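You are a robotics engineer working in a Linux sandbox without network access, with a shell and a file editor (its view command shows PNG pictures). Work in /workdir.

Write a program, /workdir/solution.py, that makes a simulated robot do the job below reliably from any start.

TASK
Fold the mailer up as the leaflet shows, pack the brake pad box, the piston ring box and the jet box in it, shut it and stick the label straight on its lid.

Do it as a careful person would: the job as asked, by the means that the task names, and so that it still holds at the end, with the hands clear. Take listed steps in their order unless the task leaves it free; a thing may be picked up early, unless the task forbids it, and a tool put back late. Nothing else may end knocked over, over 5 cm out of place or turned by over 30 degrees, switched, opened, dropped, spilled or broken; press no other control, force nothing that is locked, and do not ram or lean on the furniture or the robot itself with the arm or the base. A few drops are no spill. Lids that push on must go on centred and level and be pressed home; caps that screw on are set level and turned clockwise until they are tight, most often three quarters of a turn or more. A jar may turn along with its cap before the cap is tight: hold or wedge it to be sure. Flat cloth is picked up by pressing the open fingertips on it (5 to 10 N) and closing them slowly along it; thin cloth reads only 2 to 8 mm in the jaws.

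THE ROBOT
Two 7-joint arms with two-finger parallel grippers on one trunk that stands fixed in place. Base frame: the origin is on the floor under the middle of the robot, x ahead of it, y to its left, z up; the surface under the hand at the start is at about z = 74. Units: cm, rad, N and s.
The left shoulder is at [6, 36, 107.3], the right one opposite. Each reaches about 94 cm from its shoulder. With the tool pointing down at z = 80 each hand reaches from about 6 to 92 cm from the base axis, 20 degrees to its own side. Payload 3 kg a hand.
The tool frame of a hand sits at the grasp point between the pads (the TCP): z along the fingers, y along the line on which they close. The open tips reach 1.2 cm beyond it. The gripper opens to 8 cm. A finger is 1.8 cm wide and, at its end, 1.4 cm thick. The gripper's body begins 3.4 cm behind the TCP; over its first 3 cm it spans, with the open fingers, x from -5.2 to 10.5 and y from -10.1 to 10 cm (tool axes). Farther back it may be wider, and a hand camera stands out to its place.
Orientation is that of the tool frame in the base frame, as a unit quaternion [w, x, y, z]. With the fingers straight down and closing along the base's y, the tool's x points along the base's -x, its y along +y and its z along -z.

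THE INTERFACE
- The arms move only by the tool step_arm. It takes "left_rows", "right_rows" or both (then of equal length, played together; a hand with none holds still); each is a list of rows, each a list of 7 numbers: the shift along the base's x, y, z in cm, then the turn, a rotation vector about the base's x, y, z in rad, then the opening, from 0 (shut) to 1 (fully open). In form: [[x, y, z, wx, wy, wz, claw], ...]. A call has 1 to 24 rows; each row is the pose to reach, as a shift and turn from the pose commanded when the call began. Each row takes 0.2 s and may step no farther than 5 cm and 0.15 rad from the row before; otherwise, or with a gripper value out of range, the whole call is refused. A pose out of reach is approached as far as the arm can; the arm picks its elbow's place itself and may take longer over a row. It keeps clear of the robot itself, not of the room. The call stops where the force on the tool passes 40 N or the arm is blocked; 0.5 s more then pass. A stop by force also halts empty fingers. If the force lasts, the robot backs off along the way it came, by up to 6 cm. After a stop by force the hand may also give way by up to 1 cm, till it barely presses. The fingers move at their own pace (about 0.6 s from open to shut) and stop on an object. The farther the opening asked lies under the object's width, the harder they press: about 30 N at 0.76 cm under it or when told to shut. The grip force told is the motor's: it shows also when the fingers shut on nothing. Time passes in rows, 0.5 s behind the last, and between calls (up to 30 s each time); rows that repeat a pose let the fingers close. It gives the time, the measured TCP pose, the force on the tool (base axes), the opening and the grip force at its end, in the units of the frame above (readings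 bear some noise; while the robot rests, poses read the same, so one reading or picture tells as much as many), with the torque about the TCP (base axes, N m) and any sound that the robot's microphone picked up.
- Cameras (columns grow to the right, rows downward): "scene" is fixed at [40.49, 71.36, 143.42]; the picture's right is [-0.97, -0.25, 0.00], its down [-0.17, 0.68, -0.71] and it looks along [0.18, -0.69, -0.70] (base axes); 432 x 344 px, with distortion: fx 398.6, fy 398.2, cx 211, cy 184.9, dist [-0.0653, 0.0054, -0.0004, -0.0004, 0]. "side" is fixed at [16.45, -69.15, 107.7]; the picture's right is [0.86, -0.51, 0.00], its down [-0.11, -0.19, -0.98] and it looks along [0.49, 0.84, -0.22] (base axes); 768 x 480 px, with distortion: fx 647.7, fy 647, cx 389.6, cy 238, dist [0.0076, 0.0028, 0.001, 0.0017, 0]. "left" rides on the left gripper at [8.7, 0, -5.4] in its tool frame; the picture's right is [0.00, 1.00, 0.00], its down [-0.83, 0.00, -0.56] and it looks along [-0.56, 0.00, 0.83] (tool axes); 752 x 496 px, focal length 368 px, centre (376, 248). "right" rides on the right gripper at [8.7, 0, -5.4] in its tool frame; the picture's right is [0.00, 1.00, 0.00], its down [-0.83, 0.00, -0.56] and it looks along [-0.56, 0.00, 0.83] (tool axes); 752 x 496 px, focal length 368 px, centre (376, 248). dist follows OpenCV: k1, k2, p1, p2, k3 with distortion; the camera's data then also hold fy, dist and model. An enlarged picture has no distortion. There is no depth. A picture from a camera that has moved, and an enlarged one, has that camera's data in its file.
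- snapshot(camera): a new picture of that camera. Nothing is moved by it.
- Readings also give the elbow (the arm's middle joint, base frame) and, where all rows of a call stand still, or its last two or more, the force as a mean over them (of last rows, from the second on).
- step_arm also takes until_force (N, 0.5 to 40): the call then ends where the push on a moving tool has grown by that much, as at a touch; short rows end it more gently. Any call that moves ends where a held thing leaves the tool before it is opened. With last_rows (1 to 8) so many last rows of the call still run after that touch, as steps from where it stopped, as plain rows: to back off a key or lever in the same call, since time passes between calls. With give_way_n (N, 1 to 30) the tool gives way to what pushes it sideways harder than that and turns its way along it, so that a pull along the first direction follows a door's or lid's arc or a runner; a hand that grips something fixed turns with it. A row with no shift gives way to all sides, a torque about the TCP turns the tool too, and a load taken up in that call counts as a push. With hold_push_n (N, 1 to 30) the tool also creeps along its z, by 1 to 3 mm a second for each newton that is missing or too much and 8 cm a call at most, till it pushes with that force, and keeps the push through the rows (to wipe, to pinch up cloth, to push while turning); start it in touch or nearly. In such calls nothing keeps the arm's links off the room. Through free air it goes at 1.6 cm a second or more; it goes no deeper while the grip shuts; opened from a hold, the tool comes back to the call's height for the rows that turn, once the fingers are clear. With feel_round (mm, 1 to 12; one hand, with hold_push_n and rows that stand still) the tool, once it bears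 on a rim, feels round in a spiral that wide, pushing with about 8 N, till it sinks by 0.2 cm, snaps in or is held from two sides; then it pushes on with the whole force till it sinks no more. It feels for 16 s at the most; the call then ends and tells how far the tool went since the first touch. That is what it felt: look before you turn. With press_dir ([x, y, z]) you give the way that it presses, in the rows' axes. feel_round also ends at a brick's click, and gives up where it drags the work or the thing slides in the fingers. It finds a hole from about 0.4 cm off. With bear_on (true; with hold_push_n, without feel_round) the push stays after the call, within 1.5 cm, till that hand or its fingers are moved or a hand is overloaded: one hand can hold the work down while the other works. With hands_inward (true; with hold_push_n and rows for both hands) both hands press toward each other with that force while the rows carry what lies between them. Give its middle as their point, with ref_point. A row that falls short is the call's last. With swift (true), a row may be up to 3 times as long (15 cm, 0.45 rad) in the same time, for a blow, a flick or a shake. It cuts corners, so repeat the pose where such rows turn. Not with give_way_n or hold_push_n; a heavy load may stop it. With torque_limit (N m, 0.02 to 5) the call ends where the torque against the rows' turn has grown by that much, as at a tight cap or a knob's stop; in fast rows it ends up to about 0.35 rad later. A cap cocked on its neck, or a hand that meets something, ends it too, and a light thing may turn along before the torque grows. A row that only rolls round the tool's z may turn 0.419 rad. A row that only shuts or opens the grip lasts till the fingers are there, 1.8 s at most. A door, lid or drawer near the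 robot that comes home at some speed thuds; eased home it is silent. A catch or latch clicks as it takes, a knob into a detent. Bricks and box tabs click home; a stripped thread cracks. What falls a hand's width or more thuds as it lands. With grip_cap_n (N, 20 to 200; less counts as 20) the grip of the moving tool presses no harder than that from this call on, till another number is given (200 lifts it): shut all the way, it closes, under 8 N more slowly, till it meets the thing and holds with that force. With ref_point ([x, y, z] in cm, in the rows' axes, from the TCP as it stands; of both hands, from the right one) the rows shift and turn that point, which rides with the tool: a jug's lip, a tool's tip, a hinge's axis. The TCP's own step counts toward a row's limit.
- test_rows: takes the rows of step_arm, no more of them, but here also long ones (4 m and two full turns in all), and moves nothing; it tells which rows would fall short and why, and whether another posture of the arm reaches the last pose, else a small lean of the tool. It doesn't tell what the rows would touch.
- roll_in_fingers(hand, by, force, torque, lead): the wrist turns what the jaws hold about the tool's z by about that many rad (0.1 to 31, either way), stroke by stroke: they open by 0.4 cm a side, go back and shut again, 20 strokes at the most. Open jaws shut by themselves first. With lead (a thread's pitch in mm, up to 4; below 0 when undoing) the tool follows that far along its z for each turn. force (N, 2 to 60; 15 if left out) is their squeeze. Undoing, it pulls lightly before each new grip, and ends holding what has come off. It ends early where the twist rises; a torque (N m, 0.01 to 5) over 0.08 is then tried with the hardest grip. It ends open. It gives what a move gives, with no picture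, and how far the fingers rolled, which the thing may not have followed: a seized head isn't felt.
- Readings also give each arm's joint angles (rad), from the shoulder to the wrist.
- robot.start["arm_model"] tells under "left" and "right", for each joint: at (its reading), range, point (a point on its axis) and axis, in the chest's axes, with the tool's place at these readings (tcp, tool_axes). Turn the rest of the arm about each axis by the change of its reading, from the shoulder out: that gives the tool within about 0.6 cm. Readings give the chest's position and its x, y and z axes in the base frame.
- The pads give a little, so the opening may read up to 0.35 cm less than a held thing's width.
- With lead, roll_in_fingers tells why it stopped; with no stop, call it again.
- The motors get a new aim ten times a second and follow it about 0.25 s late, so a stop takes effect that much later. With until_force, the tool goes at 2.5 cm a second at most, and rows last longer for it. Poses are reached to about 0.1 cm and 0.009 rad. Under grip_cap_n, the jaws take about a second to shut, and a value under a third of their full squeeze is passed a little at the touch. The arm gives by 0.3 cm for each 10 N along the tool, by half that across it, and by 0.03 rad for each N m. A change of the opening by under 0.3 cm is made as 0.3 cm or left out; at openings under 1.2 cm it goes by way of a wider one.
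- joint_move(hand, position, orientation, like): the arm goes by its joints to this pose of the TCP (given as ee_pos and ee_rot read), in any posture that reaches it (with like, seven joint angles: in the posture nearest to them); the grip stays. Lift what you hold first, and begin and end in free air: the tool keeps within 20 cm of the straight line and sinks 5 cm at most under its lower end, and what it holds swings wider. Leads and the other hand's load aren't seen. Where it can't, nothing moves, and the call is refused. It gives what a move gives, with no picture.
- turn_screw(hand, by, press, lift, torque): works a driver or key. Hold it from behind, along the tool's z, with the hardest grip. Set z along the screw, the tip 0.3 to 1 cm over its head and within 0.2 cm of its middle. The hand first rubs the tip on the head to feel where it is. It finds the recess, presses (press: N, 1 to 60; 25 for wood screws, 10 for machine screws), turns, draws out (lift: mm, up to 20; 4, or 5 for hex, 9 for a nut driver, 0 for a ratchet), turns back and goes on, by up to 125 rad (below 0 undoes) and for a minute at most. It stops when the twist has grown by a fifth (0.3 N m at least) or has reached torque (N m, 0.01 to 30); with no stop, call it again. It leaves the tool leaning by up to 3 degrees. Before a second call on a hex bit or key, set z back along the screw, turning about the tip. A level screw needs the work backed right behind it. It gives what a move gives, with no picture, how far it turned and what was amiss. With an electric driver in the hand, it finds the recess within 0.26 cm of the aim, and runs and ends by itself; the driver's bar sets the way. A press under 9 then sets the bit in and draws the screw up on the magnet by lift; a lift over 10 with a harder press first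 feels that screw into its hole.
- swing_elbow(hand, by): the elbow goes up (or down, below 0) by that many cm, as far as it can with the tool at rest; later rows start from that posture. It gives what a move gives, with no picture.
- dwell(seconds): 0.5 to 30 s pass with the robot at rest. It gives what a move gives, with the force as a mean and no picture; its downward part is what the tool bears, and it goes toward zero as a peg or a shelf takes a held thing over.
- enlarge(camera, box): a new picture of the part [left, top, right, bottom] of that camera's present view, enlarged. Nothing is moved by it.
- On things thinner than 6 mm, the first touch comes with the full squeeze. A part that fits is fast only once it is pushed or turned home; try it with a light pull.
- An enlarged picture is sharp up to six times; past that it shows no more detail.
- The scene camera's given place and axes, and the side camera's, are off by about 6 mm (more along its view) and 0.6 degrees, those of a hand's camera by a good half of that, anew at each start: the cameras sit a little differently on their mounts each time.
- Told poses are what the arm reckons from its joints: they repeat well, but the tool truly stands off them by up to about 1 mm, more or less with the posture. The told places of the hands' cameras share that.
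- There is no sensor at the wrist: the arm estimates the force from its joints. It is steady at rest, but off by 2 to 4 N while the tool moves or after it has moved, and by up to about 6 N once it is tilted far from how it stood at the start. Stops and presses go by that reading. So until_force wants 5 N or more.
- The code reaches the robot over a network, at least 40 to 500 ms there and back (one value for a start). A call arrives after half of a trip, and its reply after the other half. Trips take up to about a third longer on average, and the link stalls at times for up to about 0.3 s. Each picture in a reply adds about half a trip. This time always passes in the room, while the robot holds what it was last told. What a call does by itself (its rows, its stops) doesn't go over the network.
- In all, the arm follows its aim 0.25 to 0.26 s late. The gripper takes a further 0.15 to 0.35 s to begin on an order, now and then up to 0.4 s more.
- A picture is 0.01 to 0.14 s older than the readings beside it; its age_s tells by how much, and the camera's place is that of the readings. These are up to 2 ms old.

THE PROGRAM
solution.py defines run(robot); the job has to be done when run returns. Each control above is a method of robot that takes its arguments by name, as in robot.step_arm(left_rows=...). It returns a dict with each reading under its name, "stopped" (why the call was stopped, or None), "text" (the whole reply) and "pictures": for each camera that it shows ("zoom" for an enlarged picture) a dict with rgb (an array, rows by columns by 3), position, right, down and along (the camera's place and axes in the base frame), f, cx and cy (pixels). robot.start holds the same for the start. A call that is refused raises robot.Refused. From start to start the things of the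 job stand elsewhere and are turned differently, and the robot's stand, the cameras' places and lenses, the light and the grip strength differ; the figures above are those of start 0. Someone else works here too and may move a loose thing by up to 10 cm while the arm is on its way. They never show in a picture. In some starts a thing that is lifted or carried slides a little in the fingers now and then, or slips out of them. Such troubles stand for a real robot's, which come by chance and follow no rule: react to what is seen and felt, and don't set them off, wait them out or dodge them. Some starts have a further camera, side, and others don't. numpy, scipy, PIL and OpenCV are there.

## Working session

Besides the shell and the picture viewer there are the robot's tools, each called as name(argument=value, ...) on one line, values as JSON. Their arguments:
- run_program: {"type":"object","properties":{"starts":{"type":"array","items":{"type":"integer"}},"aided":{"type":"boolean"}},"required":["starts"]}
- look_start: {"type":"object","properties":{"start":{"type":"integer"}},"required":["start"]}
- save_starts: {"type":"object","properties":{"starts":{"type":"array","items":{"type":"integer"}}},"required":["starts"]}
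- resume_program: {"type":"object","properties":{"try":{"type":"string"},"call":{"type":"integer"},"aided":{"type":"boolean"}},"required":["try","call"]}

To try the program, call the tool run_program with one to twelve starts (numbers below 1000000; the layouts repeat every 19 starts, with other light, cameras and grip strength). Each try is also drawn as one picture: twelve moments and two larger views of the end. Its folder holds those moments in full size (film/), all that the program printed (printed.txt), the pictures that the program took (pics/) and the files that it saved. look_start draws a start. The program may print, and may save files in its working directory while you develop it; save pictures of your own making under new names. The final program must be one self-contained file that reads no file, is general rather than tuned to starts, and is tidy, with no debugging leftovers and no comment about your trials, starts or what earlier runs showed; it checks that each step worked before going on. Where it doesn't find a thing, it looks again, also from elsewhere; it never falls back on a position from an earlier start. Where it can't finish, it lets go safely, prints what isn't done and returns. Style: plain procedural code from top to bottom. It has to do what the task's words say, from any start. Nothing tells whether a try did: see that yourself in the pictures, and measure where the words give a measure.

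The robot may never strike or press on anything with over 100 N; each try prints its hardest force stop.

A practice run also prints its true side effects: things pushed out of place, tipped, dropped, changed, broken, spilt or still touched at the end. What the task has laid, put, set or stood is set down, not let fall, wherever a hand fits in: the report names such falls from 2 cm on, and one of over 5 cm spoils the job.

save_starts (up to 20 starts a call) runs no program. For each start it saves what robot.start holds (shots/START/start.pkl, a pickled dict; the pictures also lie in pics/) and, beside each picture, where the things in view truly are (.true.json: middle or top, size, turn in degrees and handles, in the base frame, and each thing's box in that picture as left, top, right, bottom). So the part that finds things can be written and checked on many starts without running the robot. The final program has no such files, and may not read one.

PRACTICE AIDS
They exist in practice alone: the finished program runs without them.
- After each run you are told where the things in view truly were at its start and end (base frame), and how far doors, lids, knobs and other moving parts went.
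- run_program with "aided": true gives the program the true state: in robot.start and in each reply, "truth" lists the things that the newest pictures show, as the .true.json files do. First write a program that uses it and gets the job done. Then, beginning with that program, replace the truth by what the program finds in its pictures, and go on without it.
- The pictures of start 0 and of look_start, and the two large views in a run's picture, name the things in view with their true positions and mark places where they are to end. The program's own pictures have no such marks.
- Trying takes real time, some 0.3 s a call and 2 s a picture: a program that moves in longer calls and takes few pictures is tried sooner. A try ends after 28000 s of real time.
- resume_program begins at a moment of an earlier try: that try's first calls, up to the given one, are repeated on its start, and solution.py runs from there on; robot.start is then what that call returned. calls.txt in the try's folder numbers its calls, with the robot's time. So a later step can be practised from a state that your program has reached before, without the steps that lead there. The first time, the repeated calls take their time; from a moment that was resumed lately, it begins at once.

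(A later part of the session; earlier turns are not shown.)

```bash
cd /workdir && cat src/a_geom.py src/b_vision.py src/b_vision2.py
```

```text
"""Fold a mailer from its flat blank, pack three boxes, shut it and label it."""
import re

import cv2
import numpy as np
from scipy.optimize import least_squares
from scipy.signal import fftconvolve
from scipy.spatial.transform import Rotation

LEFT, RIGHT = 1, -1
NAME = {LEFT: "left", RIGHT: "right"}
X, Y, Z = np.eye(3)
CARD = 0.3
TIP = 1.2
FINGER = 1.4
SHOULDER = np.array((6.0, 36.0))


# ---------------------------------------------------------------- geometry

def vec(*values):
    return np.array(values, float)


def unit(v):
    return np.asarray(v, float) / np.linalg.norm(v)


def sin(degrees):
    return np.sin(np.radians(degrees))


def cos(degrees):
    return np.cos(np.radians(degrees))


def wrap(degrees, period=360):
    return (degrees + period / 2) % period - period / 2


def pose(place=(0, 0, 0), rotation=np.eye(3)):
    frame = np.eye(4)
    frame[:3, :3], frame[:3, 3] = rotation, place
    return frame


def shift(x, y, z):
    return pose((x, y, z))


def turn(axis, degrees, point=(0, 0, 0)):
    """A turn about the axis through a point."""
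    rotation = cv2.Rodrigues(unit(axis) * np.radians(degrees))[0]
    return pose(point - rotation @ point, rotation)


def upright(x, y, z, yaw):
    return shift(x, y, z) @ turn(Z, yaw)


def yaw_of(frame):
    return np.degrees(np.arctan2(frame[1, 0], frame[0, 0]))


def inverse(frame):
    return pose(-frame[:3, :3].T @ frame[:3, 3], frame[:3, :3].T)


def apply(frame, points):
    return np.asarray(points, float) @ frame[:3, :3].T + frame[:3, 3]


def tool(place, fingers, camera):
    """A hand pose from the way its fingers point and the side its camera is on."""
    z = unit(fingers)
    x = unit(camera - z * (z @ camera))
    return pose(place, np.stack([x, np.cross(z, x), z], 1))


def difference(a, b):
    """The shift and the rotation vector that lead from pose a to pose b."""
    return b[:3, 3] - a[:3, 3], Rotation.from_matrix(b[:3, :3] @ a[:3, :3].T).as_rotvec()


def attitude(frame):
    """A hand's swing from straight down and its roll from having the camera toward the robot."""
    axis = np.cross(-Z, frame[:3, 2])
    swing = axis / (np.linalg.norm(axis) + 1e-9) * np.arccos(np.clip(-frame[2, 2], -1, 1))
    camera = cv2.Rodrigues(swing)[0].T @ frame[:3, 0]
    return vec(*swing[:2], np.arctan2(camera[1], -camera[0]))


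def between(a, b, share):
    """A pose on the way from one hand pose to another; the wrist never rolls through its dead zone."""
    x, y, roll = attitude(a) + share * (attitude(b) - attitude(a))
    rotation = cv2.Rodrigues(vec(x, y, 0))[0] @ tool(Z, -Z, vec(-np.cos(roll), np.sin(roll), 0))[:3, :3]
    return pose(a[:3, 3] + share * (b[:3, 3] - a[:3, 3]), rotation)


# ---------------------------------------------------------------- the mailer
# Its frame lies on the table under the middle of the base: x runs toward the
# lid, y to the left. Each panel has a parent, a point on its crease, the way it
# leads off from that crease, and its cut edges on the flat blank.

HALF_DEPTH, HALF_WIDTH = 6.13, 9.85
WALL, WALL_TOP, INNER_WALL = 7.07, 0.69, 6.84
EAR_Y, WING_Y = 9.5, 8.67
LID_X, FLAP_X = 13.24, 25.23


def make_panels():
    panels = {"base": (None, None, None, [])}

    def add(name, parent, crease, way, *edges):
        panels[name] = (parent, vec(*crease, CARD / 2), vec(*way, 0), [np.array(e, float) for e in edges])

    add("front", "base", (-HALF_DEPTH, 0), (-1, 0), [(-13.2, 9.5), (-13.2, 1.1)], [(-13.2, -1.1), (-13.2, -9.5)])
    add("back", "base", (HALF_DEPTH, 0), (1, 0))
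    add("lid", "back", (LID_X, 0), (1, 0))
    corner = [(FLAP_X, 8.2), (29.7, 8.2), (30.7, 7.93), (31.43, 7.2), (31.7, 6.2)]
    add("flap", "lid", (FLAP_X, 0), (1, 0), [(x, -y) for x, y in corner] + corner[::-1])
    ear = [(13.05, 9.5), (12.87, 12.6), (11.5, 15.2), (6.8, 15.2)]
    wing = [(24.6, WING_Y), (22.42, 14.83), (18.5, 14.83), (16.4, 13.3), (14.8, 11.8), (13.98, 10.5), (13.58, 9.2)]
    for side in (LEFT, RIGHT):
        def line(points, end=1):
            return [(end * x, side * y) for x, y in points][::side * end]

        add(("front ear", side), "front", (0, side * EAR_Y), (0, side), line(ear, -1))
        add(("back ear", side), "back", (0, side * EAR_Y), (0, side), line(ear))
        add(("wing", side), "lid", (0, side * WING_Y), (0, side), line(wing))
        outer = [(6.28, 15.2), (6.28, 16.92)]
        add(("outer", side), "base", (0, side * HALF_WIDTH), (0, side), line(outer), line(outer, -1))
        add(("top", side), ("outer", side), (0, side * 16.92), (0, side))
        add(("inner", side), ("top", side), (0, side * 17.61), (0, side),
            line([(5.9, 17.61), (5.6, 24.45), (4.6, 24.45)]), line([(1.9, 24.45), (-1.9, 24.45)]),
            line([(5.9, 17.61), (5.6, 24.45), (4.6, 24.45)], -1))
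    return panels


PANELS = make_panels()


def panel_pose(name, folds):
    """Where a panel lies when the creases stand at the given angles."""
    parent, crease, way, _ = PANELS[name]
    if parent is None:
        return np.eye(4)
    above = panel_pose(parent, folds)
    return above @ turn(np.cross(way, Z), folds[name], crease) if folds.get(name) else above


def edge_points(lines, height, spacing=0.5):
    """Points along lines that run anticlockwise round a shape, and their directions."""
    points, ways = [], []
    for line in lines:
        for a, b in zip(line[:-1], line[1:]):
            length = np.linalg.norm(b - a)
            count = max(1, int(length / spacing))
            points += [(*(a + (b - a) * (i + 0.5) / count), height) for i in range(count)]
            ways += [(*((b - a) / length), 0)] * count
    return np.array(points), np.array(ways)


BLANK_OUTLINE = edge_points([line for panel in PANELS.values() for line in panel[3]], CARD)


def side_outline(*sides):
    return edge_points([line for part in ("outer", "inner") for side in sides for line in PANELS[part, side][3]], CARD)


# ---------------------------------------------------------------- pictures

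FINGER_ROW = 0.68
MOUNT_ERROR = vec(0.3, 0.3, 0.3, 0.006, 0.006, 0.006)
mount = {LEFT: np.zeros(6), RIGHT: np.zeros(6)}


def make_view(hand, picture):
    axes = np.stack([picture["right"], picture["down"], picture["along"]], 1).astype(float)
    rgb = np.asarray(picture["rgb"], np.float32)
    return {"hand": hand, "told": pose(picture["position"], axes), "f": picture["f"],
            "centre": vec(picture["cx"], picture["cy"]) - 0.5, "rgb": rgb,
            "light": cv2.GaussianBlur(rgb @ np.float32([0.5, 0.4, 0.1]), (0, 0), 0.8) + 12}


def camera_pose(view, correction=None):
    correction = mount[view["hand"]] if correction is None else correction
    return view["told"] @ pose(correction[:3], cv2.Rodrigues(correction[3:])[0])


def project(view, points, correction=None):
    local = apply(inverse(camera_pose(view, correction)), points)
    return view["centre"] + view["f"] * local[..., :2] / np.maximum(local[..., 2:], 1e-3)


def in_sight(view, pixels, margin=3):
    """Which pixels lie in the picture and above the hand's own fingers."""
    rows, columns = view["light"].shape
    return ((pixels[..., 0] > margin) & (pixels[..., 0] < columns - 1 - margin)
            & (pixels[..., 1] > margin) & (pixels[..., 1] < rows * FINGER_ROW))


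def sample(image, pixels):
    pixels = np.asarray(pixels, np.float32)
    return cv2.remap(image, pixels[..., 0], pixels[..., 1], cv2.INTER_LINEAR, borderMode=cv2.BORDER_REPLICATE)


def plan_view(view, layer, frame, xs, ys):
    """The picture laid out on a plane, rows along its x, and the part that was in sight."""
    grid = np.stack([*np.meshgrid(xs, ys, indexing="ij"), np.zeros((len(xs), len(ys)))], -1)
    pixels = project(view, apply(frame, grid))
    return sample(view[layer], pixels), in_sight(view, pixels)


def find_steps(view, pixels, normals, reach, either_way):
    """For each point, the way along its normal to the clearest step down in light, and that step."""
    offsets = np.arange(-reach - 1, reach + 1.01, 0.5)
    profile = sample(view["light"], pixels[:, None] + offsets[:, None] * normals[:, None])
    drop = (profile[:, :-4] - profile[:, 4:]) / profile.mean(1, keepdims=True)
    drop = np.where(either_way[:, None], np.abs(drop), drop)
    offsets = offsets[2:-2]
    best = (drop * (1 - 0.5 * (offsets / reach) ** 2)).argmax(1).clip(1, len(offsets) - 2)
    low, peak, high = (drop[np.arange(len(best)), best + k] for k in (-1, 0, 1))
    fine = (0.5 * (low - high) / np.minimum(low - 2 * peak + high, -1e-6)).clip(-1, 1)
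    return offsets[best] + 0.5 * fine, peak


def fit_edges(views, model, guess, spread, reaches=(12, 8, 5, 3, 2), step=0.12):
    """Fit numbers to the edges in pictures.

    model(numbers, view) gives pixels on the edges, pixels a little farther along them, and which
    of them may be darker inside than outside. Returns the numbers and the share of edges found.
    """
    guess, spread = np.array(guess, float), np.array(spread, float)
    numbers, share = guess.copy(), 0.0
    for reach in reaches:
        slopes, misses, weights = [], [], []
        for view in views:
            pixels, ahead, either_way = model(numbers, view)
            keep = in_sight(view, pixels, reach)
            if not keep.any():
                continue
            along = (ahead - pixels)[keep]
            normals = along[:, ::-1] * (-1, 1) / (np.linalg.norm(along, axis=1, keepdims=True) + 1e-9)
            miss, drop = find_steps(view, pixels[keep], normals, reach, either_way[keep])
            nudged = [model(numbers + 0.01 * nudge, view)[0] - pixels for nudge in np.diag(spread)]
            slopes.append(np.stack([100 * (n[keep] * normals).sum(1) for n in nudged], 1))
            misses.append(miss)
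            weights.append(np.clip(drop / step, 0, 1) ** 2)
        if not slopes:
            return numbers, 0.0
        slope, miss, weight = np.vstack(slopes), np.concatenate(misses), np.concatenate(weights)
        change, rest = np.zeros(len(guess)), miss
        for scale in (reach, reach / 2, reach / 3, reach / 4):
            trust = 0.5 * weight / (1 + (rest / scale) ** 2) ** 2
            change = np.linalg.solve(slope.T @ (slope * trust[:, None]) + np.eye(len(guess)),
                                     slope.T @ (trust * miss) - (numbers - guess) / spread)
            rest = miss - slope @ change
        numbers = numbers + change * spread
        share = float(np.mean((np.abs(rest) < 1.2) & (weight > 0.5)))
    return numbers, share


def outline_pixels(view, frame, outline, correction=None):
    """An outline of card as the camera sees it: where a cut edge faces the camera, the middle of it."""
    points, ways = outline
    eye = apply(inverse(frame), view["told"][:3, 3])
    facing = (np.cross(ways, Z) * (eye - points)).sum(1) > 0
    points = points - np.outer(facing, Z) * np.minimum(points[:, 2:], CARD) / 2
    return (project(view, apply(frame, points), correction), project(view, apply(frame, points + 0.1 * ways), correction),
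            np.zeros(len(points), bool))


def search_outline(views, outline, level, window, cell, yaws):
    """Slide and turn the outline of a light shape over the pictures; the best place and its score."""
    points, ways = outline
    xs, ys = (np.arange(low, high, cell) for low, high in window)
    slope, count = np.zeros((2, len(xs), len(ys))), np.full((len(xs), len(ys)), 1e-6)
    for view in views:
        light, seen = plan_view(view, "light", shift(0, 0, level + points[0, 2]), xs, ys)
        gradient = np.array(np.gradient(cv2.GaussianBlur(np.log(light), (0, 0), 1.5)))
        slope += seen * gradient / (np.hypot(*gradient) + 0.04)
        count += seen
    slope /= count
    best, radius = (-1.0, None), int(np.linalg.norm(points, axis=1).max() / cell) + 1
    for yaw in yaws:
        cells = np.round(apply(turn(Z, yaw), points)[:, :2] / cell).astype(int)
        inward = apply(turn(Z, yaw + 90), ways)
        score = 0
        for axis in (0, 1):
            kernel = np.zeros((2 * radius + 1, 2 * radius + 1))
            np.add.at(kernel, (radius - cells[:, 0], radius - cells[:, 1]), inward[:, axis] / len(points))
            score = score + fftconvolve(slope[axis], kernel, "same")
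        i, j = np.unravel_index(score.argmax(), score.shape)
        if score[i, j] > best[0]:
            best = (score[i, j], upright(xs[i], ys[j], level, yaw))
    return best[1], best[0]


def fit_flat(views, frame, outline, reaches=(16, 12, 8, 5, 3, 2), glare=0.001):
    """Fit the place of a thing to the outline of parts that lie flat; with glare it may look that much larger."""
    def model(n, view):
        return outline_pixels(view, frame @ upright(n[0], n[1], 0, n[2]), (outline[0] * (1 + n[3]), outline[1]))

    n, share = fit_edges(views, model, (0, 0, 0, 0), (3, 3, 6, glare), reaches)
    return frame @ upright(n[0], n[1], 0, n[2]), share


def calibrate(views, frame):
    """Fit the blank together with the way the two hand cameras really sit."""
    def model(n, view):
        correction = n[4:10] if view["hand"] == LEFT else n[10:]
        return outline_pixels(view, frame @ upright(*n[:4]), BLANK_OUTLINE, correction)

    n, share = fit_edges(views, model, np.zeros(16), [2, 2, 0.1, 4, *MOUNT_ERROR, *MOUNT_ERROR], (14, 10, 6, 4, 3, 2))
    mount[LEFT], mount[RIGHT] = n[4:10], n[10:]
    return frame @ upright(*n[:4]), share


def find_table_edge(views, frame):
    """The table's front edge as a frame on it, x pointing over the table: wood is browner than the floor."""
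    xs, ys = np.arange(10, frame[0, 3] + 2, 0.1), frame[1, 3] + np.arange(-34, 34, 0.5)
    rise, count = np.zeros((len(xs) - 8, len(ys))), np.full((len(xs) - 8, len(ys)), 1e-6)
    grid = np.stack([*np.meshgrid(xs, ys, indexing="ij"), np.zeros((len(xs), len(ys)))], -1)
    local = apply(inverse(frame), grid)
    bare = (np.abs(local[..., 1]) > 16) & (local[..., 0] < -7) | (np.abs(local[..., 1]) > 25.5) | (local[..., 0] < -14)
    for view in views:
        rgb, seen = plan_view(view, "rgb", shift(0, 0, frame[2, 3]), xs, ys)
        brown = cv2.GaussianBlur(np.log((rgb[..., 0] + 8) / (rgb[..., 2] + 8)), (0, 0), 1.5)
        valid = (seen & bare)[8:] & (seen & bare)[:-8]
        rise += valid * np.clip(brown[8:] - brown[:-8], -0.4, 0.4)
        count += valid
    rise /= count
    best = (-1.0, None)
    for yaw in np.arange(-20, 20.1, 0.5):
        rows = np.arange(len(rise))[:, None] - np.round((ys - frame[1, 3]) * np.tan(np.radians(yaw)) / 0.1).astype(int)
        score = (rise[rows.clip(0, len(rise) - 1), np.arange(len(ys))]).mean(1)
        if score.max() > best[0]:
            best = (score.max(), upright(xs[score.argmax() + 4], frame[1, 3], frame[2, 3], yaw))
    return best[1], best[0]


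CARTONS = {"brake pad box": (7.8, 5.0, 1.8), "piston ring box": (5.2, 5.2, 1.6), "jet box": (4.2, 6.6, 1.7)}
LABEL = (8.5, 6.0, 0.0)
FEEDER_TOP = 7.5


def corners(size):
    return np.array([(x * size[0] / 2, y * size[1] / 2, z * size[2])
                     for z in (0, 1) for x, y in ((-1, -1), (1, -1), (1, 1), (-1, 1))])


def on_level(view, pixels, height):
    """The points at this height that these pixels show."""
    camera = camera_pose(view)
    pixels = np.asarray(pixels, float)
    rays = np.concatenate([(pixels - view["centre"]) / view["f"], np.ones_like(pixels[..., :1])], -1) @ camera[:3, :3].T
    return camera[:3, 3] + rays * (height - camera[2, 3]) / np.minimum(rays[..., 2:], -1e-3)


def colours(view, wood):
    """How much redder than green, greener than blue and brighter than the table's wood each pixel is."""
    red, green, blue = np.moveaxis(np.log((cv2.GaussianBlur(view["rgb"], (0, 0), 0.9) + 4) / (wood + 4)), -1, 0)
    return red - green, green - blue, green


def wood_colour(view):
    red, green, blue = np.moveaxis(cv2.GaussianBlur(view["rgb"], (0, 0), 2) + 1, -1, 0)
    brown = (red > 1.05 * green) & (red < 1.6 * green) & (green > 1.25 * blue)
    brown[int(FINGER_ROW * len(brown)):] = False
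    if brown.sum() < 500:
        return np.median(view["rgb"], (0, 1))
    darker = brown & (green < 1.35 * np.percentile(green[brown], 15))
    return np.median(view["rgb"][darker], 0)


def disc(pixels):
    return cv2.getStructuringElement(cv2.MORPH_ELLIPSE, (2 * int(pixels / 2) + 1,) * 2)


def colour_mask(view, name, scale):
    redder, greener, brighter = colours(view, wood_colour(view))
    if name == "brake pad box":
        return (redder > 0.32) & (greener < -0.1)
    if name == "jet box":
        deep = cv2.medianBlur(np.uint8((greener > 0.4) & (brighter > 0) & (redder < 0.2)), 3)
        return (deep > 0) | (greener > 0.17) & (brighter > 0.8) & (redder < 0.1) & (cv2.dilate(deep, disc(3 * scale)) > 0)
    deep = cv2.morphologyEx(np.uint8(redder + greener < -1.15), cv2.MORPH_OPEN, disc(3))
    return (redder + greener < -0.8) & (cv2.dilate(deep, disc(5 * scale)) > 0)


def fit_block(view, blob, size, level):
    """Fit a block that stands at this level to the outline of a blob; its frame and the misfit in cm."""
    ways = np.array([(cos(a), sin(a)) for a in range(0, 360, 10)])
    reach = (blob @ ways.T).max(0)
    middle = on_level(view, (blob.max(0) + blob.min(0)) / 2, level + size[2] / 2)
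    scale = view["f"] / np.linalg.norm(middle - view["told"][:3, 3])

    def misses(n):
        pixels = project(view, apply(upright(n[0], n[1], level, n[2]), corners(size)))
        return np.append((pixels @ ways.T).max(0) + n[3] - reach, n[3])

    best = min((least_squares(misses, (*middle[:2], yaw, 0), loss="soft_l1", x_scale=(1, 1, 10, 1), max_nfev=25)
                for yaw in (-60, 0, 60)), key=lambda fit: fit.cost)
    return upright(*best.x[:2], level, wrap(best.x[2], 180)), np.sqrt(np.mean(best.fun ** 2)) / scale


def find_block(view, name, size, level, wanted=lambda place: True):
    """The frame of the box of this name in a picture and its misfit, or None; glare may have bleached a part of it."""
    scale = view["f"] / (view["told"][2, 3] - level)
    coloured = cv2.medianBlur(np.uint8(colour_mask(view, name, scale)), 3)
    _, greener, brighter = colours(view, wood_colour(view))
    near = cv2.distanceTransform(1 - coloured, cv2.DIST_L2, 3) < 4 * scale
    bleached = near & (brighter > np.where(greener < -0.15, 0.4, 1.0))
    found = []
    for mask in (coloured, coloured | bleached):
        mask = cv2.morphologyEx(mask, cv2.MORPH_CLOSE, disc(0.7 * scale))
        for line in cv2.findContours(mask, cv2.RETR_EXTERNAL, cv2.CHAIN_APPROX_NONE)[0]:
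            blob = cv2.convexHull(line)[:, 0].astype(float)
            flat = on_level(view, blob, level + size[2])
            share = cv2.contourArea(np.float32(flat[:, :2])) / (size[0] * size[1])
            tinted = coloured[cv2.fillConvexPoly(np.zeros_like(mask), np.int32(blob), 1) > 0].mean()
            if len(blob) > 3 and 0.6 < share < 2.5 and tinted > 0.2 and wanted(flat.mean(0)):
                found.append(fit_block(view, blob, size, level))
    return min(found, key=lambda fit: fit[1], default=None)


LABEL_OUTLINE = edge_points([corners(LABEL)[[0, 1, 2, 3, 0], :2]], 0.0, 0.25)


def find_label(view, level, window, yaws=range(-60, 61, 4)):
    """The frame of the label at this level, x along it, and the share of its outline that was found."""
    frame, _ = search_outline([view], LABEL_OUTLINE, level, window, 0.2, yaws)
    frame, share = fit_flat([view], frame, LABEL_OUTLINE, (4, 3, 2), 0.02)
    return frame, share * in_sight(view, project(view, apply(frame, LABEL_OUTLINE[0]))).mean()


RIM = 7.45
RIM_OUTLINE = edge_points([corners((12.1, 0.9, 0))[[0, 1, 2, 3, 0], :2] + (0, 9.53 * side) for side in (LEFT, RIGHT)], RIM, 0.4)
FOOT_OUTLINE = edge_points([np.array([(-HALF_DEPTH - 0.15, 9.5), (-HALF_DEPTH - 0.15, -9.5)])], 0.1)


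def fit_mailer(view, frame):
    """Fit the folded mailer to the tops of its side walls and the foot of its front wall."""
    points, ways = (np.vstack(parts) for parts in zip(RIM_OUTLINE, FOOT_OUTLINE))

    def model(n, view):
        place = frame @ upright(n[0], n[1], 0, n[2])
        return project(view, apply(place, points)), project(view, apply(place, points + 0.1 * ways)), points[:, 2] < 1

    n, share = fit_edges([view], model, (0, 0, 0), (1, 1, 4), (7, 5, 3, 2))
    return frame @ upright(n[0], n[1], 0, n[2]), share


def find_mailer(view, frame, reach):
    """Search for the folded mailer within this reach of where it was."""
    window = [(middle - reach - 14, middle + reach + 14) for middle in frame[:2, 3]]
    found, _ = search_outline([view], RIM_OUTLINE, frame[2, 3], window, 0.15, yaw_of(frame) + np.arange(-8, 9, 2) * reach / 3)
    return fit_mailer(view, found)
```

```bash
cd /workdir && cat src/d_fold.py | head -300
```

```text
# ---------------------------------------------------------------- finding the blank

TABLE = 74.0
job = {}


def survey():
    """Look over the table from three pairs of places, find the blank and calibrate the cameras on it."""
    for ahead, aside in ((0, 0), (-8, 0), (6, 8), (6, -8)):
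        views = []
        for place, fingers, camera in (((48, 21, 44), (sin(12), 0, -cos(12)), (-1, 0, 0)),
                                       ((44, 17, 32), -Z, Y), ((55, 19, 34), -Z, (1, 0.4, 0))):
            go({hand: (tool(vec(*place) * (1, hand, 1) + (ahead, aside, TABLE), vec(*fingers), vec(*camera) * (1, hand, 1)), 8)
                for hand in (LEFT, RIGHT)})
            views += [look(LEFT), look(RIGHT)]
        frame, _ = search_outline(views[2:], BLANK_OUTLINE, TABLE, ((0, 110), (-60, 60)), 0.4, range(-44, 45, 2))
        job["box"], share = calibrate(views, frame)
        job["edge"], contrast = find_table_edge(views, job["box"])
        note("survey", pic=False, share=share, contrast=contrast, edge=job["edge"][0, 3])
        go({hand: tool((44, 24 * hand, TABLE + 30), -Z, hand * Y) for hand in (LEFT, RIGHT)})
        if share > 0.55:
            return
    raise Failed("the blank was not found")


def locate_label():
    """Find the label on its feeder from high up, and make sure of it from close above."""
    level, edge = TABLE + FEEDER_TOP, job["edge"][0, 3]
    for x, y in ((20, -26), (20, -40), (8, -30), (30, -18)):
        go({RIGHT: (tool((edge + x, job["box"][1, 3] + y, TABLE + 40), -Z, -X), 8)})
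        frame, _ = find_label(look(RIGHT), level, ((edge + 8, edge + 48), (-62, job["box"][1, 3])))
        go({RIGHT: frame @ tool((-4, 0, 18), -Z, -X)})
        job["label"], share = find_label(look(RIGHT), level, [(middle - 14, middle + 14) for middle in frame[:2, 3]])
        note("label", pic=False, xy=job["label"][:2, 3], yaw=yaw_of(job["label"]), share=share)
        if share > 0.75:
            return
    raise Failed("the label was not found")


def within_reach(hand, place):
    """Whether a hand that points down at this place is far enough from its shoulder for the elbow to bend so far."""
    return np.linalg.norm(place[:2] - SHOULDER * (1, hand)) > 27


def feeder_in(frame):
    """Points that cover the label and its feeder from above, in this frame."""
    parts = (((-1.85, -6, 0), (9.95, 6, 0)), ((-4.25, -3, 0), (0, 3, 0)))
    return apply(inverse(frame), np.vstack([filled(job["label"], *part) for part in parts]))


def flipping_place():
    """Where to flip the base: so far forward that the tuck flap is within reach and the side wall clears the feeder."""
    askew = max(0, yaw_of(inverse(job["edge"]) @ job["box"]))
    for pull in np.arange(0, 20, 0.5):
        place = job["box"] @ shift(-pull, 0, 0) @ turn(Z, -askew, vec(28, 0, 0))
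        crease = apply(place, (HALF_DEPTH, 0, 0))[0]
        x, y, _ = feeder_in(place).T
        if crease < job["edge"][0, 3] + 5 or crease < 45 and np.all((x > 16.5) | (y < -26.5)):
            break
    return place


def folding_places(middle):
    """Where to fold the front ears, and where the rest: at the table's edge, with room in front of the feeder."""
    at_edge = job["edge"] @ shift(HALF_DEPTH + 1.2, apply(inverse(job["edge"]), middle)[1], 0)
    for job["aside"] in np.arange(0, 8.6, 0.5):
        place = at_edge @ shift(0, job["aside"], 0)
        x, y, _ = feeder_in(place).T
        roomy = np.hypot((x - 16.7).clip(0), (np.abs(y + 19) - 8).clip(0)).min() > 1.8
        if roomy and within_reach(RIGHT, apply(place, (-8, -13.7, 0))):
            break
    for first in [place] + [at_edge @ shift(inward, 0, 0) for inward in np.arange(0, 9, 0.5)]:
        if all(within_reach(hand, apply(first, (-8, 13.7 * hand, 0))) for hand in (LEFT, RIGHT)):
            break
    return first, place


def in_box(frame):
    return job["box"] @ frame


def leave(hand, way):
    """Draw a hand off what it pressed on, and take up its measured place again."""
    pins.pop(hand, None)
    go({hand: shift(*way) @ aim[hand]}, slack=2.5)
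    aim[hand] = measured(hand)


def press_down(hand, target, push):
    """Come down on a place until the fingers touch, and stay there with this push."""
    go({hand: shift(0, 0, 0.9) @ target})
    aim[hand] = measured(hand)
    if move({hand: shift(0, 0, -0.6) @ target}, step=0.15, until_force=5):
        raise Failed("the fingers touched nothing")
    pins[hand] = push
    bear_down(hand)


def pinch(hand, layers, what):
    """Shut a hand on so many layers of card; a stop by force halts the fingers, so they may be told again."""
    for _ in range(3):
        set_jaws(hand, 0, grip_cap_n=200)
        note("pinch " + what)
        if -0.2 < opening(hand) - layers * CARD < 0.4:
            return
    raise Failed(f"the fingers missed {what}")


def overhang(point):
    return -apply(inverse(job["edge"]) @ job["box"], point)[0]


def view_pose(hand):
    return in_box(tool((0, 19.5 * hand, 27), -Z, hand * Y))


def refind_blank(hand):
    """Look at the flat blank again and take up its true place; how far that is from where it was thought to lie."""
    before, view = job["box"], look(hand)
    job["box"], share = fit_flat([view], before, BLANK_OUTLINE)
    if share < 0.5:
        window = [(middle - 48, middle + 48) for middle in before[:2, 3]]
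        frame, _ = search_outline([view], BLANK_OUTLINE, TABLE, window, 0.4, range(-44, 45, 2))
        job["box"], share = max((job["box"], share), fit_flat([view], frame, BLANK_OUTLINE), key=lambda fit: fit[1])
    note("blank", pic=False, share=share)
    return np.linalg.norm(job["box"][:3, 3] - before[:3, 3])


def refind_side(hand):
    """Take up the blank's true place from the outline of the side wall that still lies flat under this hand."""
    travel(hand, view_pose(hand), 8)
    view, outline = look(hand), side_outline(hand)
    frame, share = fit_flat([view], job["box"], outline)
    if share < 0.6:
        window = [(middle - 42, middle + 42) for middle in job["box"][:2, 3]]
        frame, _ = search_outline([view], outline, TABLE, window, 0.3, yaw_of(job["box"]) + np.arange(-20, 21, 2))
        frame, share = fit_flat([view], frame, outline)
    if share < 0.6:
        raise Failed("the blank was lost from sight")
    job["box"] = frame
    note("side", pic=False, share=share)


def drag_spot(hand, lean):
    """The hand on the side wall; leaning back, it leaves the front wall to the other."""
    nearer = max(0, hand * yaw_of(inverse(job["edge"]) @ job["box"]))
    return in_box(tool((-2.5 + 0.12 * lean + 0.2 * nearer, 12.0 * hand, CARD + 1.3), (-sin(lean), 0, -cos(lean)), -X))


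def drag_blank(pin, lean):
    """Press on the blank and pull it forward until its front wall stands out over the table's edge."""
    for _ in range(3):
        go({pin: shift(0, 0, 3) @ drag_spot(pin, lean), -pin: view_pose(-pin)})
        if refind_blank(-pin) < 0.8:
            break
    press_down(pin, drag_spot(pin, lean), 14)
    for _ in range(8):
        refind_blank(-pin)
        missing = 2.3 - overhang((-13.2, -7.5 * pin, 0))
        if missing < 0.3:
            return
        way = -min(missing, 4) * job["edge"][:3, 0]
        go({pin: shift(*(1.15 * way)) @ aim[pin]}, step=0.6, **pushing(pin))
        job["box"] = shift(*(0.9 * way)) @ job["box"]
    raise Failed("the blank did not slide to the table's edge")


def drag_to_edge():
    """Bring the blank to the table's edge; one hand stays on it, and the one at its nearer corner will lift it."""
    first = LEFT if yaw_of(inverse(job["edge"]) @ job["box"]) > 0 else RIGHT
    if not within_reach(first, vec(job["edge"][0, 3] - 2, job["box"][1, 3] + 7.2 * first)):
        first = -first
    job["first"], pin = first, -first
    go({pin: shift(0, 0, 22) @ drag_spot(pin, 0), first: view_pose(first)})
    drag_blank(pin, 0)
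    leave(pin, (0, 0, 3))
    drag_blank(pin, 28)
    pins[pin] = 28
    bear_down(pin)


def front_grip(hand, depth=3.0, gap=0.0, tilt=0.0):
    """The hand on the flat front wall, in the blank's frame; tilt lifts it off that plane about the wall's edge."""
    edge = vec(-13.2, 7.2 * hand, CARD / 2)
    grip = turn(Z, -10 * hand, edge) @ tool(edge + (depth - TIP) * X + gap * Z, X, hand * Y)
    return turn(Y, tilt, edge) @ grip


def take_front_wall():
    """Hook one finger under the front wall's edge, swing the wall up between the fingers and pinch it."""
    hand = job["first"]

    def fork(angle, depth, width, pitch=70):
        frame = panel_pose("front", {"front": angle}) @ front_grip(hand, depth, width / 2 - CARD / 2, pitch - angle)
        return in_box(frame), width

    def back(frame, up):
        return shift(*(up * Z - 1.4 * job["box"][:3, 0])) @ frame

    under = fork(0, 2.1, 8)[0]
    go({hand: [back(fork(0, 2.1, 8, 90)[0], 10), back(under, 3.5)]})
    go({hand: [back(under, 0), under]}, step=1.0)
    go({hand: [fork(a, 2.1 + max(0, a - 35) / 25, 8) for a in range(0, 56, 5)]}, step=1.0)
    go({hand: [fork(55, 2.9, w) for w in (7, 6, 5, 4, 3, 2, 2)] + [fork(a, 3.0, 2) for a in (60, 65, 70)]}, step=1.0)
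    go({hand: [(in_box(panel_pose("front", {"front": 70}) @ front_grip(hand)), 1.3)] * 2})
    pins[-hand] = 10
    bear_down(-hand)
    pinch(hand, 1, "the front wall")
    go({hand: [in_box(panel_pose("front", {"front": a}) @ front_grip(hand)) for a in range(75, 91, 5)]})


def flipped(hand, angle, lean):
    """The hand on the front wall while the base stands on the back crease at this angle."""
    hinge = vec(HALF_DEPTH, 0, CARD / 2 + 0.15 * min(1, angle / 30))
    return in_box(turn(Y, angle, hinge) @ panel_pose("front", {"front": lean - angle}) @ front_grip(hand))


def flap_pin(hand):
    """The hand on the tuck flap, leaning away from the hand that swings the base; the right one spares the feeder."""
    fingers, camera = ((0, -sin(18), -cos(18)), (-0.5, -0.9, 0)) if hand == LEFT else ((-sin(12), sin(4), -1), (-1, 0.6, 0))
    return tool((28.3, 6.1 * hand, CARD + TIP + 0.3), fingers, camera)


def crease_back_wall():
    """Hold the tuck flap down and swing the base over by its front wall, so that the back wall stays raised."""
    hand = job["first"]
    pin = -hand
    leave(pin, (2, 0, 9))
    go({pin: (in_box(tool((6, 22 * pin, 22), -Z, -X)), 0)})
    go({hand: flipped(hand, 10, 90)})
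    first, job["place"] = folding_places(job["box"][:3, 3])
    job["box"] = flipping_place()
    go({hand: flipped(hand, 10, 90)}, step=1.5, spin=0.06)
    spot = in_box(flap_pin(pin))
    go({pin: [in_box(tool((22, 13 * pin, 17), -Z, -X)), shift(0, 0, 7) @ spot]})
    press_down(pin, spot, 12)
    go({hand: [flipped(hand, a, 90 + a / 14) for a in range(16, 137, 8)]})
    note("flipped")
    wait(20)
    go({hand: [flipped(hand, a, 90 + a / 14) for a in range(130, 79, -10)]})
    leave(pin, (0, 0, 2))
    go({pin: [shift(0, 0, 8) @ spot, in_box(tool((24, 15 * pin, 16), -Z, -X)), in_box(tool((10, 32 * pin, 25), -Z, -X))]})
    go({hand: [flipped(hand, a, 90 + a / 14) for a in range(72, 7, -8)]})
    job["box"] = first
    go({hand: flipped(hand, 8, 90)}, step=1.5, spin=0.06)
    go({hand: flipped(hand, 1, 90)}, step=0.4)
    pin_side_wall(pin)
    let_go = shift(*(-1.8 * job["box"][:3, 0])) @ aim[hand]
    go({hand: [(None, 4), (None, 8), (None, 8), let_go, shift(0, 0, 6) @ let_go]}, step=1.5)
    refind_side(hand)
    if pin == LEFT:
        change_pin(RIGHT)


def pin_side_wall(hand):
    spot = in_box(tool((0.7, 19.6 * hand, CARD + TIP), -Z, hand * Y))
    travel(hand, shift(0, 0, 14) @ spot, 7)
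    go({hand: shift(0, 0, 3) @ spot})
    press_down(hand, spot, 22)


def front_push(hand, angle):
    """The hand, shut and upright, against the front wall's edge or, once that has passed the top, on its face."""
    folded = panel_pose("front", {"front": angle})
    tip = apply(folded, (-HALF_DEPTH - WALL, 0, 0)) - 1.77 * Z if angle < 90 else apply(folded, (-HALF_DEPTH - 5.3, 0, 0))
    aside = next((y for y in (5.5, 2.5, 0) if within_reach(hand, apply(job["box"], (-14.6, y * hand, 0)))), -3)
    return in_box(tool(tip + (-0.9, aside * hand, TIP), -Z, -X))


def set_front_wall(hand):
    before = shift(*(-1.5 * job["box"][:3, 0])) @ front_push(hand, 32)
    travel(hand, shift(0, 0, 14) @ before, 0)
    go({hand: before})
    go({hand: [front_push(hand, a) for a in range(32, 141, 6)]}, step=1.0)
    go({hand: [front_push(hand, a) for a in range(142, 159, 2)]}, step=0.3, slack=2.5)
    wait(28)
    go({hand: [front_push(hand, a) for a in range(155, 69, -5)]}, step=0.8)
    leave(hand, (0, 0, 6))
    note("set", pic=False)


def ear_fork(hand, angle):
    """The hand astride the front ear from above, with the ear at this angle; the wrist can't follow it below 30 degrees."""
    crease = vec(-HALF_DEPTH - 0.2, EAR_Y * hand, 0)
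    fork = tool(crease + (0, 4.0 * hand, 3.3 + TIP), -Z, -hand * Y) @ turn(Z, hand * max(0, 30 - angle))
    return in_box(turn(Z, -hand * angle, crease) @ fork)


def front_ear_way(hand):
    """Poses and jaw widths that lead one finger round the front ear's crease while the other backs the wall."""
    way = []
    for angle in range(30, 161, 10):
        x = -HALF_DEPTH + 3.8 * sin(angle) - 0.15 * cos(angle) - 2.0 * np.clip((100 - angle) / 50, 0, 1)
        y = EAR_Y + 3.8 * cos(angle) + 0.15 * sin(angle) + 0.9
        backing = -HALF_DEPTH - 0.15 - 1.3 * np.clip((150 - angle) / 30, 0, 1)
        width = max(3.0 if angle < 130 else 1.3, x - backing)
        way.append((tool((x - width / 2, y * hand, 3.3 + TIP), -Z, hand * Y), width))
    return way + [(tool((-HALF_DEPTH + 0.15, 6.8 * hand, 3.3 + TIP), -Z, hand * Y), 1.3)]
```

```bash
cd /workdir && cat src/d_fold.py | tail -n +301; cat runs/073_start5/calls.txt | tail -n 45 | cut -c1-200
```

```text
def fold_front_ear(hand):
    astride = shift(*(-0.9 * job["box"][:3, 0])) @ ear_fork(hand, 0)
    travel(hand, shift(0, 0, 9) @ astride, 7)
    go({hand: astride})
    go({hand: [(ear_fork(hand, 0), 1.3)] * 3 + [(ear_fork(hand, 10), 1.0)]})
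    go({hand: [ear_fork(hand, a) for a in range(10, 141, 10)]})
    wait(3)
    go({hand: [ear_fork(hand, a) for a in range(130, 79, -10)]})
    go({hand: shift(0, 0, 5.5) @ aim[hand]})
    way = [(in_box(p), width) for p, width in front_ear_way(hand)]
    go({hand: [(shift(0, 0, 5.5) @ way[0][0], way[0][1]), way[0]]})
    go({hand: way[:8]}, step=0.6)
    go({hand: way[8:]}, step=0.3)
    pinch(hand, 2, "a front ear")
    wait(2)


def release_front_ear(hand):
    go({hand: [(in_box(p), width) for p, width in front_ear_way(hand)[-1:-10:-1]]}, step=0.4)
    go({hand: shift(*(2 * hand * job["box"][:3, 1])) @ aim[hand]})
    leave(hand, (0, 0, 9))
    note("ear set")


def from_side(hand, x, y, pitch=24):
    """A hand that comes in from its side as low as it can, with the middle between its fingertips over this place."""
    height = CARD + 0.45 + 5.17 * cos(pitch) - 5.7 * sin(pitch)
    return tool((x, y * hand, height), (0, -hand * cos(pitch), -sin(pitch)), Z) @ shift(0, 0, -TIP)


def back_ear_way(hand):
    entry = ((6.3, 16.4, 1.6, 7), (6.3, 14.2, 1.6, 7), (4.6, 14.2, 1.6, 7), (4.3, 14.2, 0, 7), (4.0, 14.2, 0, 6))
    way = [(shift(0, 0, up) @ from_side(hand, x, y, 36), width) for x, y, up, width in entry]
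    for angle in range(0, 126, 5):
        width = np.interp(angle, (0, 60, 85, 105), (5.2, 3.5, 3.0, 0))
        x = HALF_DEPTH - 4.2 * sin(angle) + 0.15 * cos(angle) - FINGER * np.clip((angle - 75) / 40, 0, 1)
        y = EAR_Y + 4.2 * cos(angle) + 0.15 * sin(angle) + 0.5
        way.append((from_side(hand, x - width / 2, y, np.interp(angle, (45, 100), (36, 24))), width))
    return way


def back_hold(hand):
    return from_side(hand, HALF_DEPTH - 0.15, 7.4)


def back_squeeze_way(hand):
    wide, middle = 5.5, 6.6
    astride = from_side(hand, middle, 7.4)
    entry = [shift(0, 0, 1.6) @ from_side(hand, middle, y, 36) for y in (15.5, 11.5)] + [astride]
    return [(in_box(frame), wide) for frame in entry] + [
        (in_box(between(astride, back_hold(hand), k / 8)), wide + (1.3 - wide) * k / 8) for k in range(1, 9)]


def fold_back_ear(hand):
    way = [(in_box(p), width) for p, width in back_ear_way(hand)]
    above = shift(*(4 * hand * job["box"][:3, 1] + 14 * Z)) @ way[0][0]
    unwind(hand)
    go({hand: [(in_box(tool((1, 24 * hand, 18), -Z, hand * Y)), 7), above, shift(0, 0, 3) @ way[0][0]]})
    go({hand: way[:2]}, step=1.0)
    go({hand: way[2:]}, step=0.6)
    wait(3)
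    way = back_squeeze_way(hand)
    go({hand: [in_box(from_side(hand, 2, 11)), in_box(shift(0, 0, 1.6) @ from_side(hand, 2, 15.5, 36))] + way[:1] * 3}, step=1.0)
    go({hand: way[1:]}, step=0.6)
    pinch(hand, 2, "a back ear")


def release_back_wall(hand):
    way = back_squeeze_way(hand)[::-1]
    go({hand: way}, step=0.8)
    go({hand: shift(*(4 * hand * job["box"][:3, 1] + 14 * Z)) @ aim[hand]})
    aim[hand] = measured(hand)
    note("released")


def slide_mailer(hand, place):
    """Slide the mailer to a place with the hand that holds it."""
    go({hand: place @ inverse(job["box"]) @ aim[hand]}, step=0.8)
    job["box"] = place


def change_pin(hand):
    """Hold the blank down with this hand and free the other."""
    pin_side_wall(hand)
    leave(-hand, (0, 0, 14))
    refind_side(-hand)


def fold_front_ears():
    set_front_wall(LEFT)
    fold_front_ear(LEFT)
    release_front_ear(LEFT)
    change_pin(LEFT)
    fold_front_ear(RIGHT)
    if np.linalg.norm(job["place"][:2, 3] - job["box"][:2, 3]) > 0.6:
        leave(LEFT, (0, 0, 3))
        slide_mailer(RIGHT, job["place"])
        pin_side_wall(LEFT)
    release_front_ear(RIGHT)
    refind_side(RIGHT)


def fold_back_ears():
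    fold_back_ear(RIGHT)
    release_back_wall(RIGHT)
    go({RIGHT: in_box(tool((1, -24, 18), -Z, -Y))})
    change_pin(RIGHT)
    fold_back_ear(LEFT)
    leave(RIGHT, (0, 0, 14))


def side_point(hand, outer, roll, along, inner):
    """A point on the outside of a side wall, measured from its top, with the outer wall and the roll at these angles."""
    first = np.interp(roll, (0, 100, 180), (0, 68, 90))
    folds = {("outer", hand): outer, ("top", hand): first, ("inner", hand): roll - first}
    if inner:
        return apply(panel_pose(("inner", hand), folds), (0, (17.61 + along) * hand, 0))
    return apply(panel_pose(("outer", hand), folds), (0, (16.92 - along) * hand, 0))


def leaning(hand, lean, tip, width, inner=False):
    """A hand that leans out to its side with its jaws across the side wall.

    tip is the end of the outer finger's pad, or with inner the far edge of the inner fingertip.
    """
    across = width / 2 + FINGER if inner else -width / 2
    return in_box(tool(tip - 0.3 * X, (0, -hand * sin(lean), -cos(lean)), -X) @ shift(0, hand * across, -TIP)), width


def raise_side_wall(hand):
    """Tip the box with the other hand, get a finger under the side wall, stand it up and begin the roll."""
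    refind_side(hand)
    level = aim[-hand]
    tipped = in_box(turn(X, 6 * hand, vec(0, -14.7 * hand, 0))) @ inverse(job["box"]) @ level
    under = leaning(hand, 45, vec(0, 22.9 * hand, 1.7), 8)[0]
    outside = shift(*(2.5 * hand * job["box"][:3, 1])) @ under
    go({hand: [shift(0, 0, 14) @ outside, shift(0, 0, 3) @ outside]})
    go({-hand: tipped}, spin=0.03)
    go({hand: [outside, under]}, step=0.8)
    way = []
    for outer in range(12, 91, 6):
        sunk = np.interp(outer, (12, 40, 90), (2.0, 2.8, 3.3))
        edge = side_point(hand, outer, outer / 9, 6.84, True)
        slant = min(45, 90 - outer * 10 / 9)
        way.append(leaning(hand, 45, edge - sunk * vec(0, hand * sin(slant), cos(slant)), 8))
    go({hand: way[:1], -hand: level}, step=0.5, spin=0.03)
    go({hand: way[1:]}, step=0.8)
    bend = [leaning(hand, 45, side_point(hand, 90, roll, 3.3, True), 8) for roll in range(15, 41, 5)]
    go({hand: bend}, step=0.4)
    wait(8)
    go({hand: bend[::-1] + way[:4:-1]})
    clear = aim[hand] @ shift(0, 0, -5)
    go({hand: [clear] + [(clear @ shift(0, 4 * hand, 0), 0)] * 4})


def roll_pose(hand, roll):
    """The hand with one fingertip on the outer wall and one on the inner."""
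    low = side_point(hand, 90, roll, np.interp(roll, (60, 100, 170), (1.2, 2.8, 3.5)), False)
    high = side_point(hand, 90, roll, np.interp(roll, (60, 100, 170), (2.2, 3.0, 3.5)), True)
    span = high - low
    return leaning(hand, np.degrees(np.arctan2(span[2], -hand * span[1])), low, np.linalg.norm(span))


def roll_side_wall(hand):
    def push(outer, roll, width):
        return leaning(hand, 45, side_point(hand, outer, roll, 3.5, True), width, inner=True)

    go({hand: push(32, 20, 0)})
    go({hand: [push(outer, 20, 0) for outer in range(35, 91, 5)] + [push(90, roll, 0) for roll in (26, 32, 38)]}, step=0.6)
    go({hand: [push(90, 38, width) for width in (1.5, 1.5, 2, 2.5, 3, 3.5, 4, 4.5, 4.5, 4.5)]})
    note("opened", pic=False)
    go({hand: [roll_pose(hand, roll) for roll in range(60, 141, 5)]}, step=0.4, spin=0.05)
    note("140")
    lock_side_wall(hand)


def astride_wall(hand, lean, reach):
    """The hand astride a rolled wall, its inner fingertip this far inside the wall's outer face."""
    off = 2.4 * sin(max(0, -lean))
    return leaning(hand, lean, vec(0.3, (HALF_WIDTH + CARD / 2 + off) * hand, 3.4), reach + off)


def rock_wall(hand):
    """Close on the wall with the inner finger rising, so that the tabs ride over the base, then rock them down."""
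    closing = ((-10, 2.9), (-10, 2.4), (-7.7, 1.9), (-5, 1.5), (0, 0.9))
    go({hand: [astride_wall(hand, *stop) for stop in closing for _ in range(3)]}, step=0.3, spin=0.04)
    tab("closed", hand)
    grip = inverse(job["box"]) @ aim[hand]
    inward = shift(0, 0, -0.35) @ turn(X, 13 * hand, vec(0, (HALF_WIDTH + CARD / 2) * hand, 4.6))
    go({hand: in_box(inward @ grip)}, step=0.3, spin=0.03)
    tab("inward", hand)


def lock_side_wall(hand):
    """Work the tabs into their slots and press the wall home with the palm, which then sinks lower than before."""
    go({hand: astride_wall(hand, 5, 3.2)}, step=0.3, spin=0.04)
    state["sounds"] = ""
    for attempt in range(5):
        rock_wall(hand)
        if attempt or "click" in state["sounds"]:
            over = astride_wall(hand, 0, 1.0)[0]
            go({hand: [(None, 1.8)] * 3 + [over]}, spin=0.05)
            move({hand: shift(0, 0, -1.4) @ over}, step=0.1, until_force=18)
            depth = measured(hand)[2, 3] - TIP - job["box"][2, 3]
            tab("pressed %.2f" % depth, hand)
            go({hand: over})
            if depth < (3.05 if state["sounds"].count("click") >= 2 else 2.78):
                return
    raise Failed("a side wall did not lock")


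def let_go_of_wall(hand):
    go({hand: [(None, 1.5), (None, 3.5), (None, 3.5)]})
    go({hand: shift(0, 0, 9) @ aim[hand]})
    aim[hand] = measured(hand)
    note("off", clicks=state["sounds"].count("click"))


def hold_front_wall(hand):
    grip = in_box(tool((-HALF_DEPTH - 0.1, 7.0 * hand, 5.4), -Z, hand * Y))
    travel(hand, shift(0, 0, 8) @ grip, 6)
    go({hand: shift(0, 0, 3.5) @ grip})
    go({hand: grip}, step=0.6)
    go({hand: [(None, 1.3)] * 3})
    pinch(hand, 1, "the front wall")


def let_go_of_front_wall(hand):
    go({hand: [(None, 1.5), (None, 4), (None, 4)]})
    go({hand: shift(0, 0, 9) @ aim[hand]})
    go_park(LEFT, RIGHT)


def slide_back():
    """Slide the mailer back from the boxes, and on until the left hand has room to work on its side."""
    place = job["box"] @ shift(max(0, 38 - job["box"][0, 3]), -job["aside"], 0)
    while not within_reach(LEFT, apply(place, (-8, 13.7, 0))):
        place = place @ shift(0, -0.5, 0)
    slide_mailer(RIGHT, place)
392 902.8 s step_arm
393 907.7 s step_arm
394 909.3 s step_arm
395 913.8 s step_arm
396 914.8 s step_arm
397 916.5 s step_arm
398 916.8 s enlarge
399 920.4 s step_arm
400 921.8 s dwell
401 924.1 s step_arm
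402 929.0 s step_arm
403 930.2 s step_arm
404 932.9 s step_arm
405 933.2 s enlarge
406 938.3 s step_arm
407 940.0 s step_arm
408 941.5 s step_arm
409 946.4 s step_arm
410 948.6 s step_arm
411 949.0 s enlarge
412 951.9 s step_arm
413 952.9 s step_arm
414 956.0 s step_arm
415 958.1 s step_arm
416 958.4 s enlarge
417 963.5 s step_arm
418 965.5 s step_arm
419 965.9 s enlarge
420 969.3 s step_arm
421 971.3 s step_arm
422 972.4 s step_arm
423 972.7 s enlarge
424 974.0 s step_arm
425 975.5 s step_arm
426 977.6 s step_arm
427 981.0 s step_arm
428 983.3 s step_arm
429 987.2 s step_arm
430 987.5 s enlarge
431 991.5 s dwell
432 992.9 s step_arm
433 994.4 s step_arm
434 994.7 s enlarge
435 998.3 s step_arm
436 998.7 s snapshot
```

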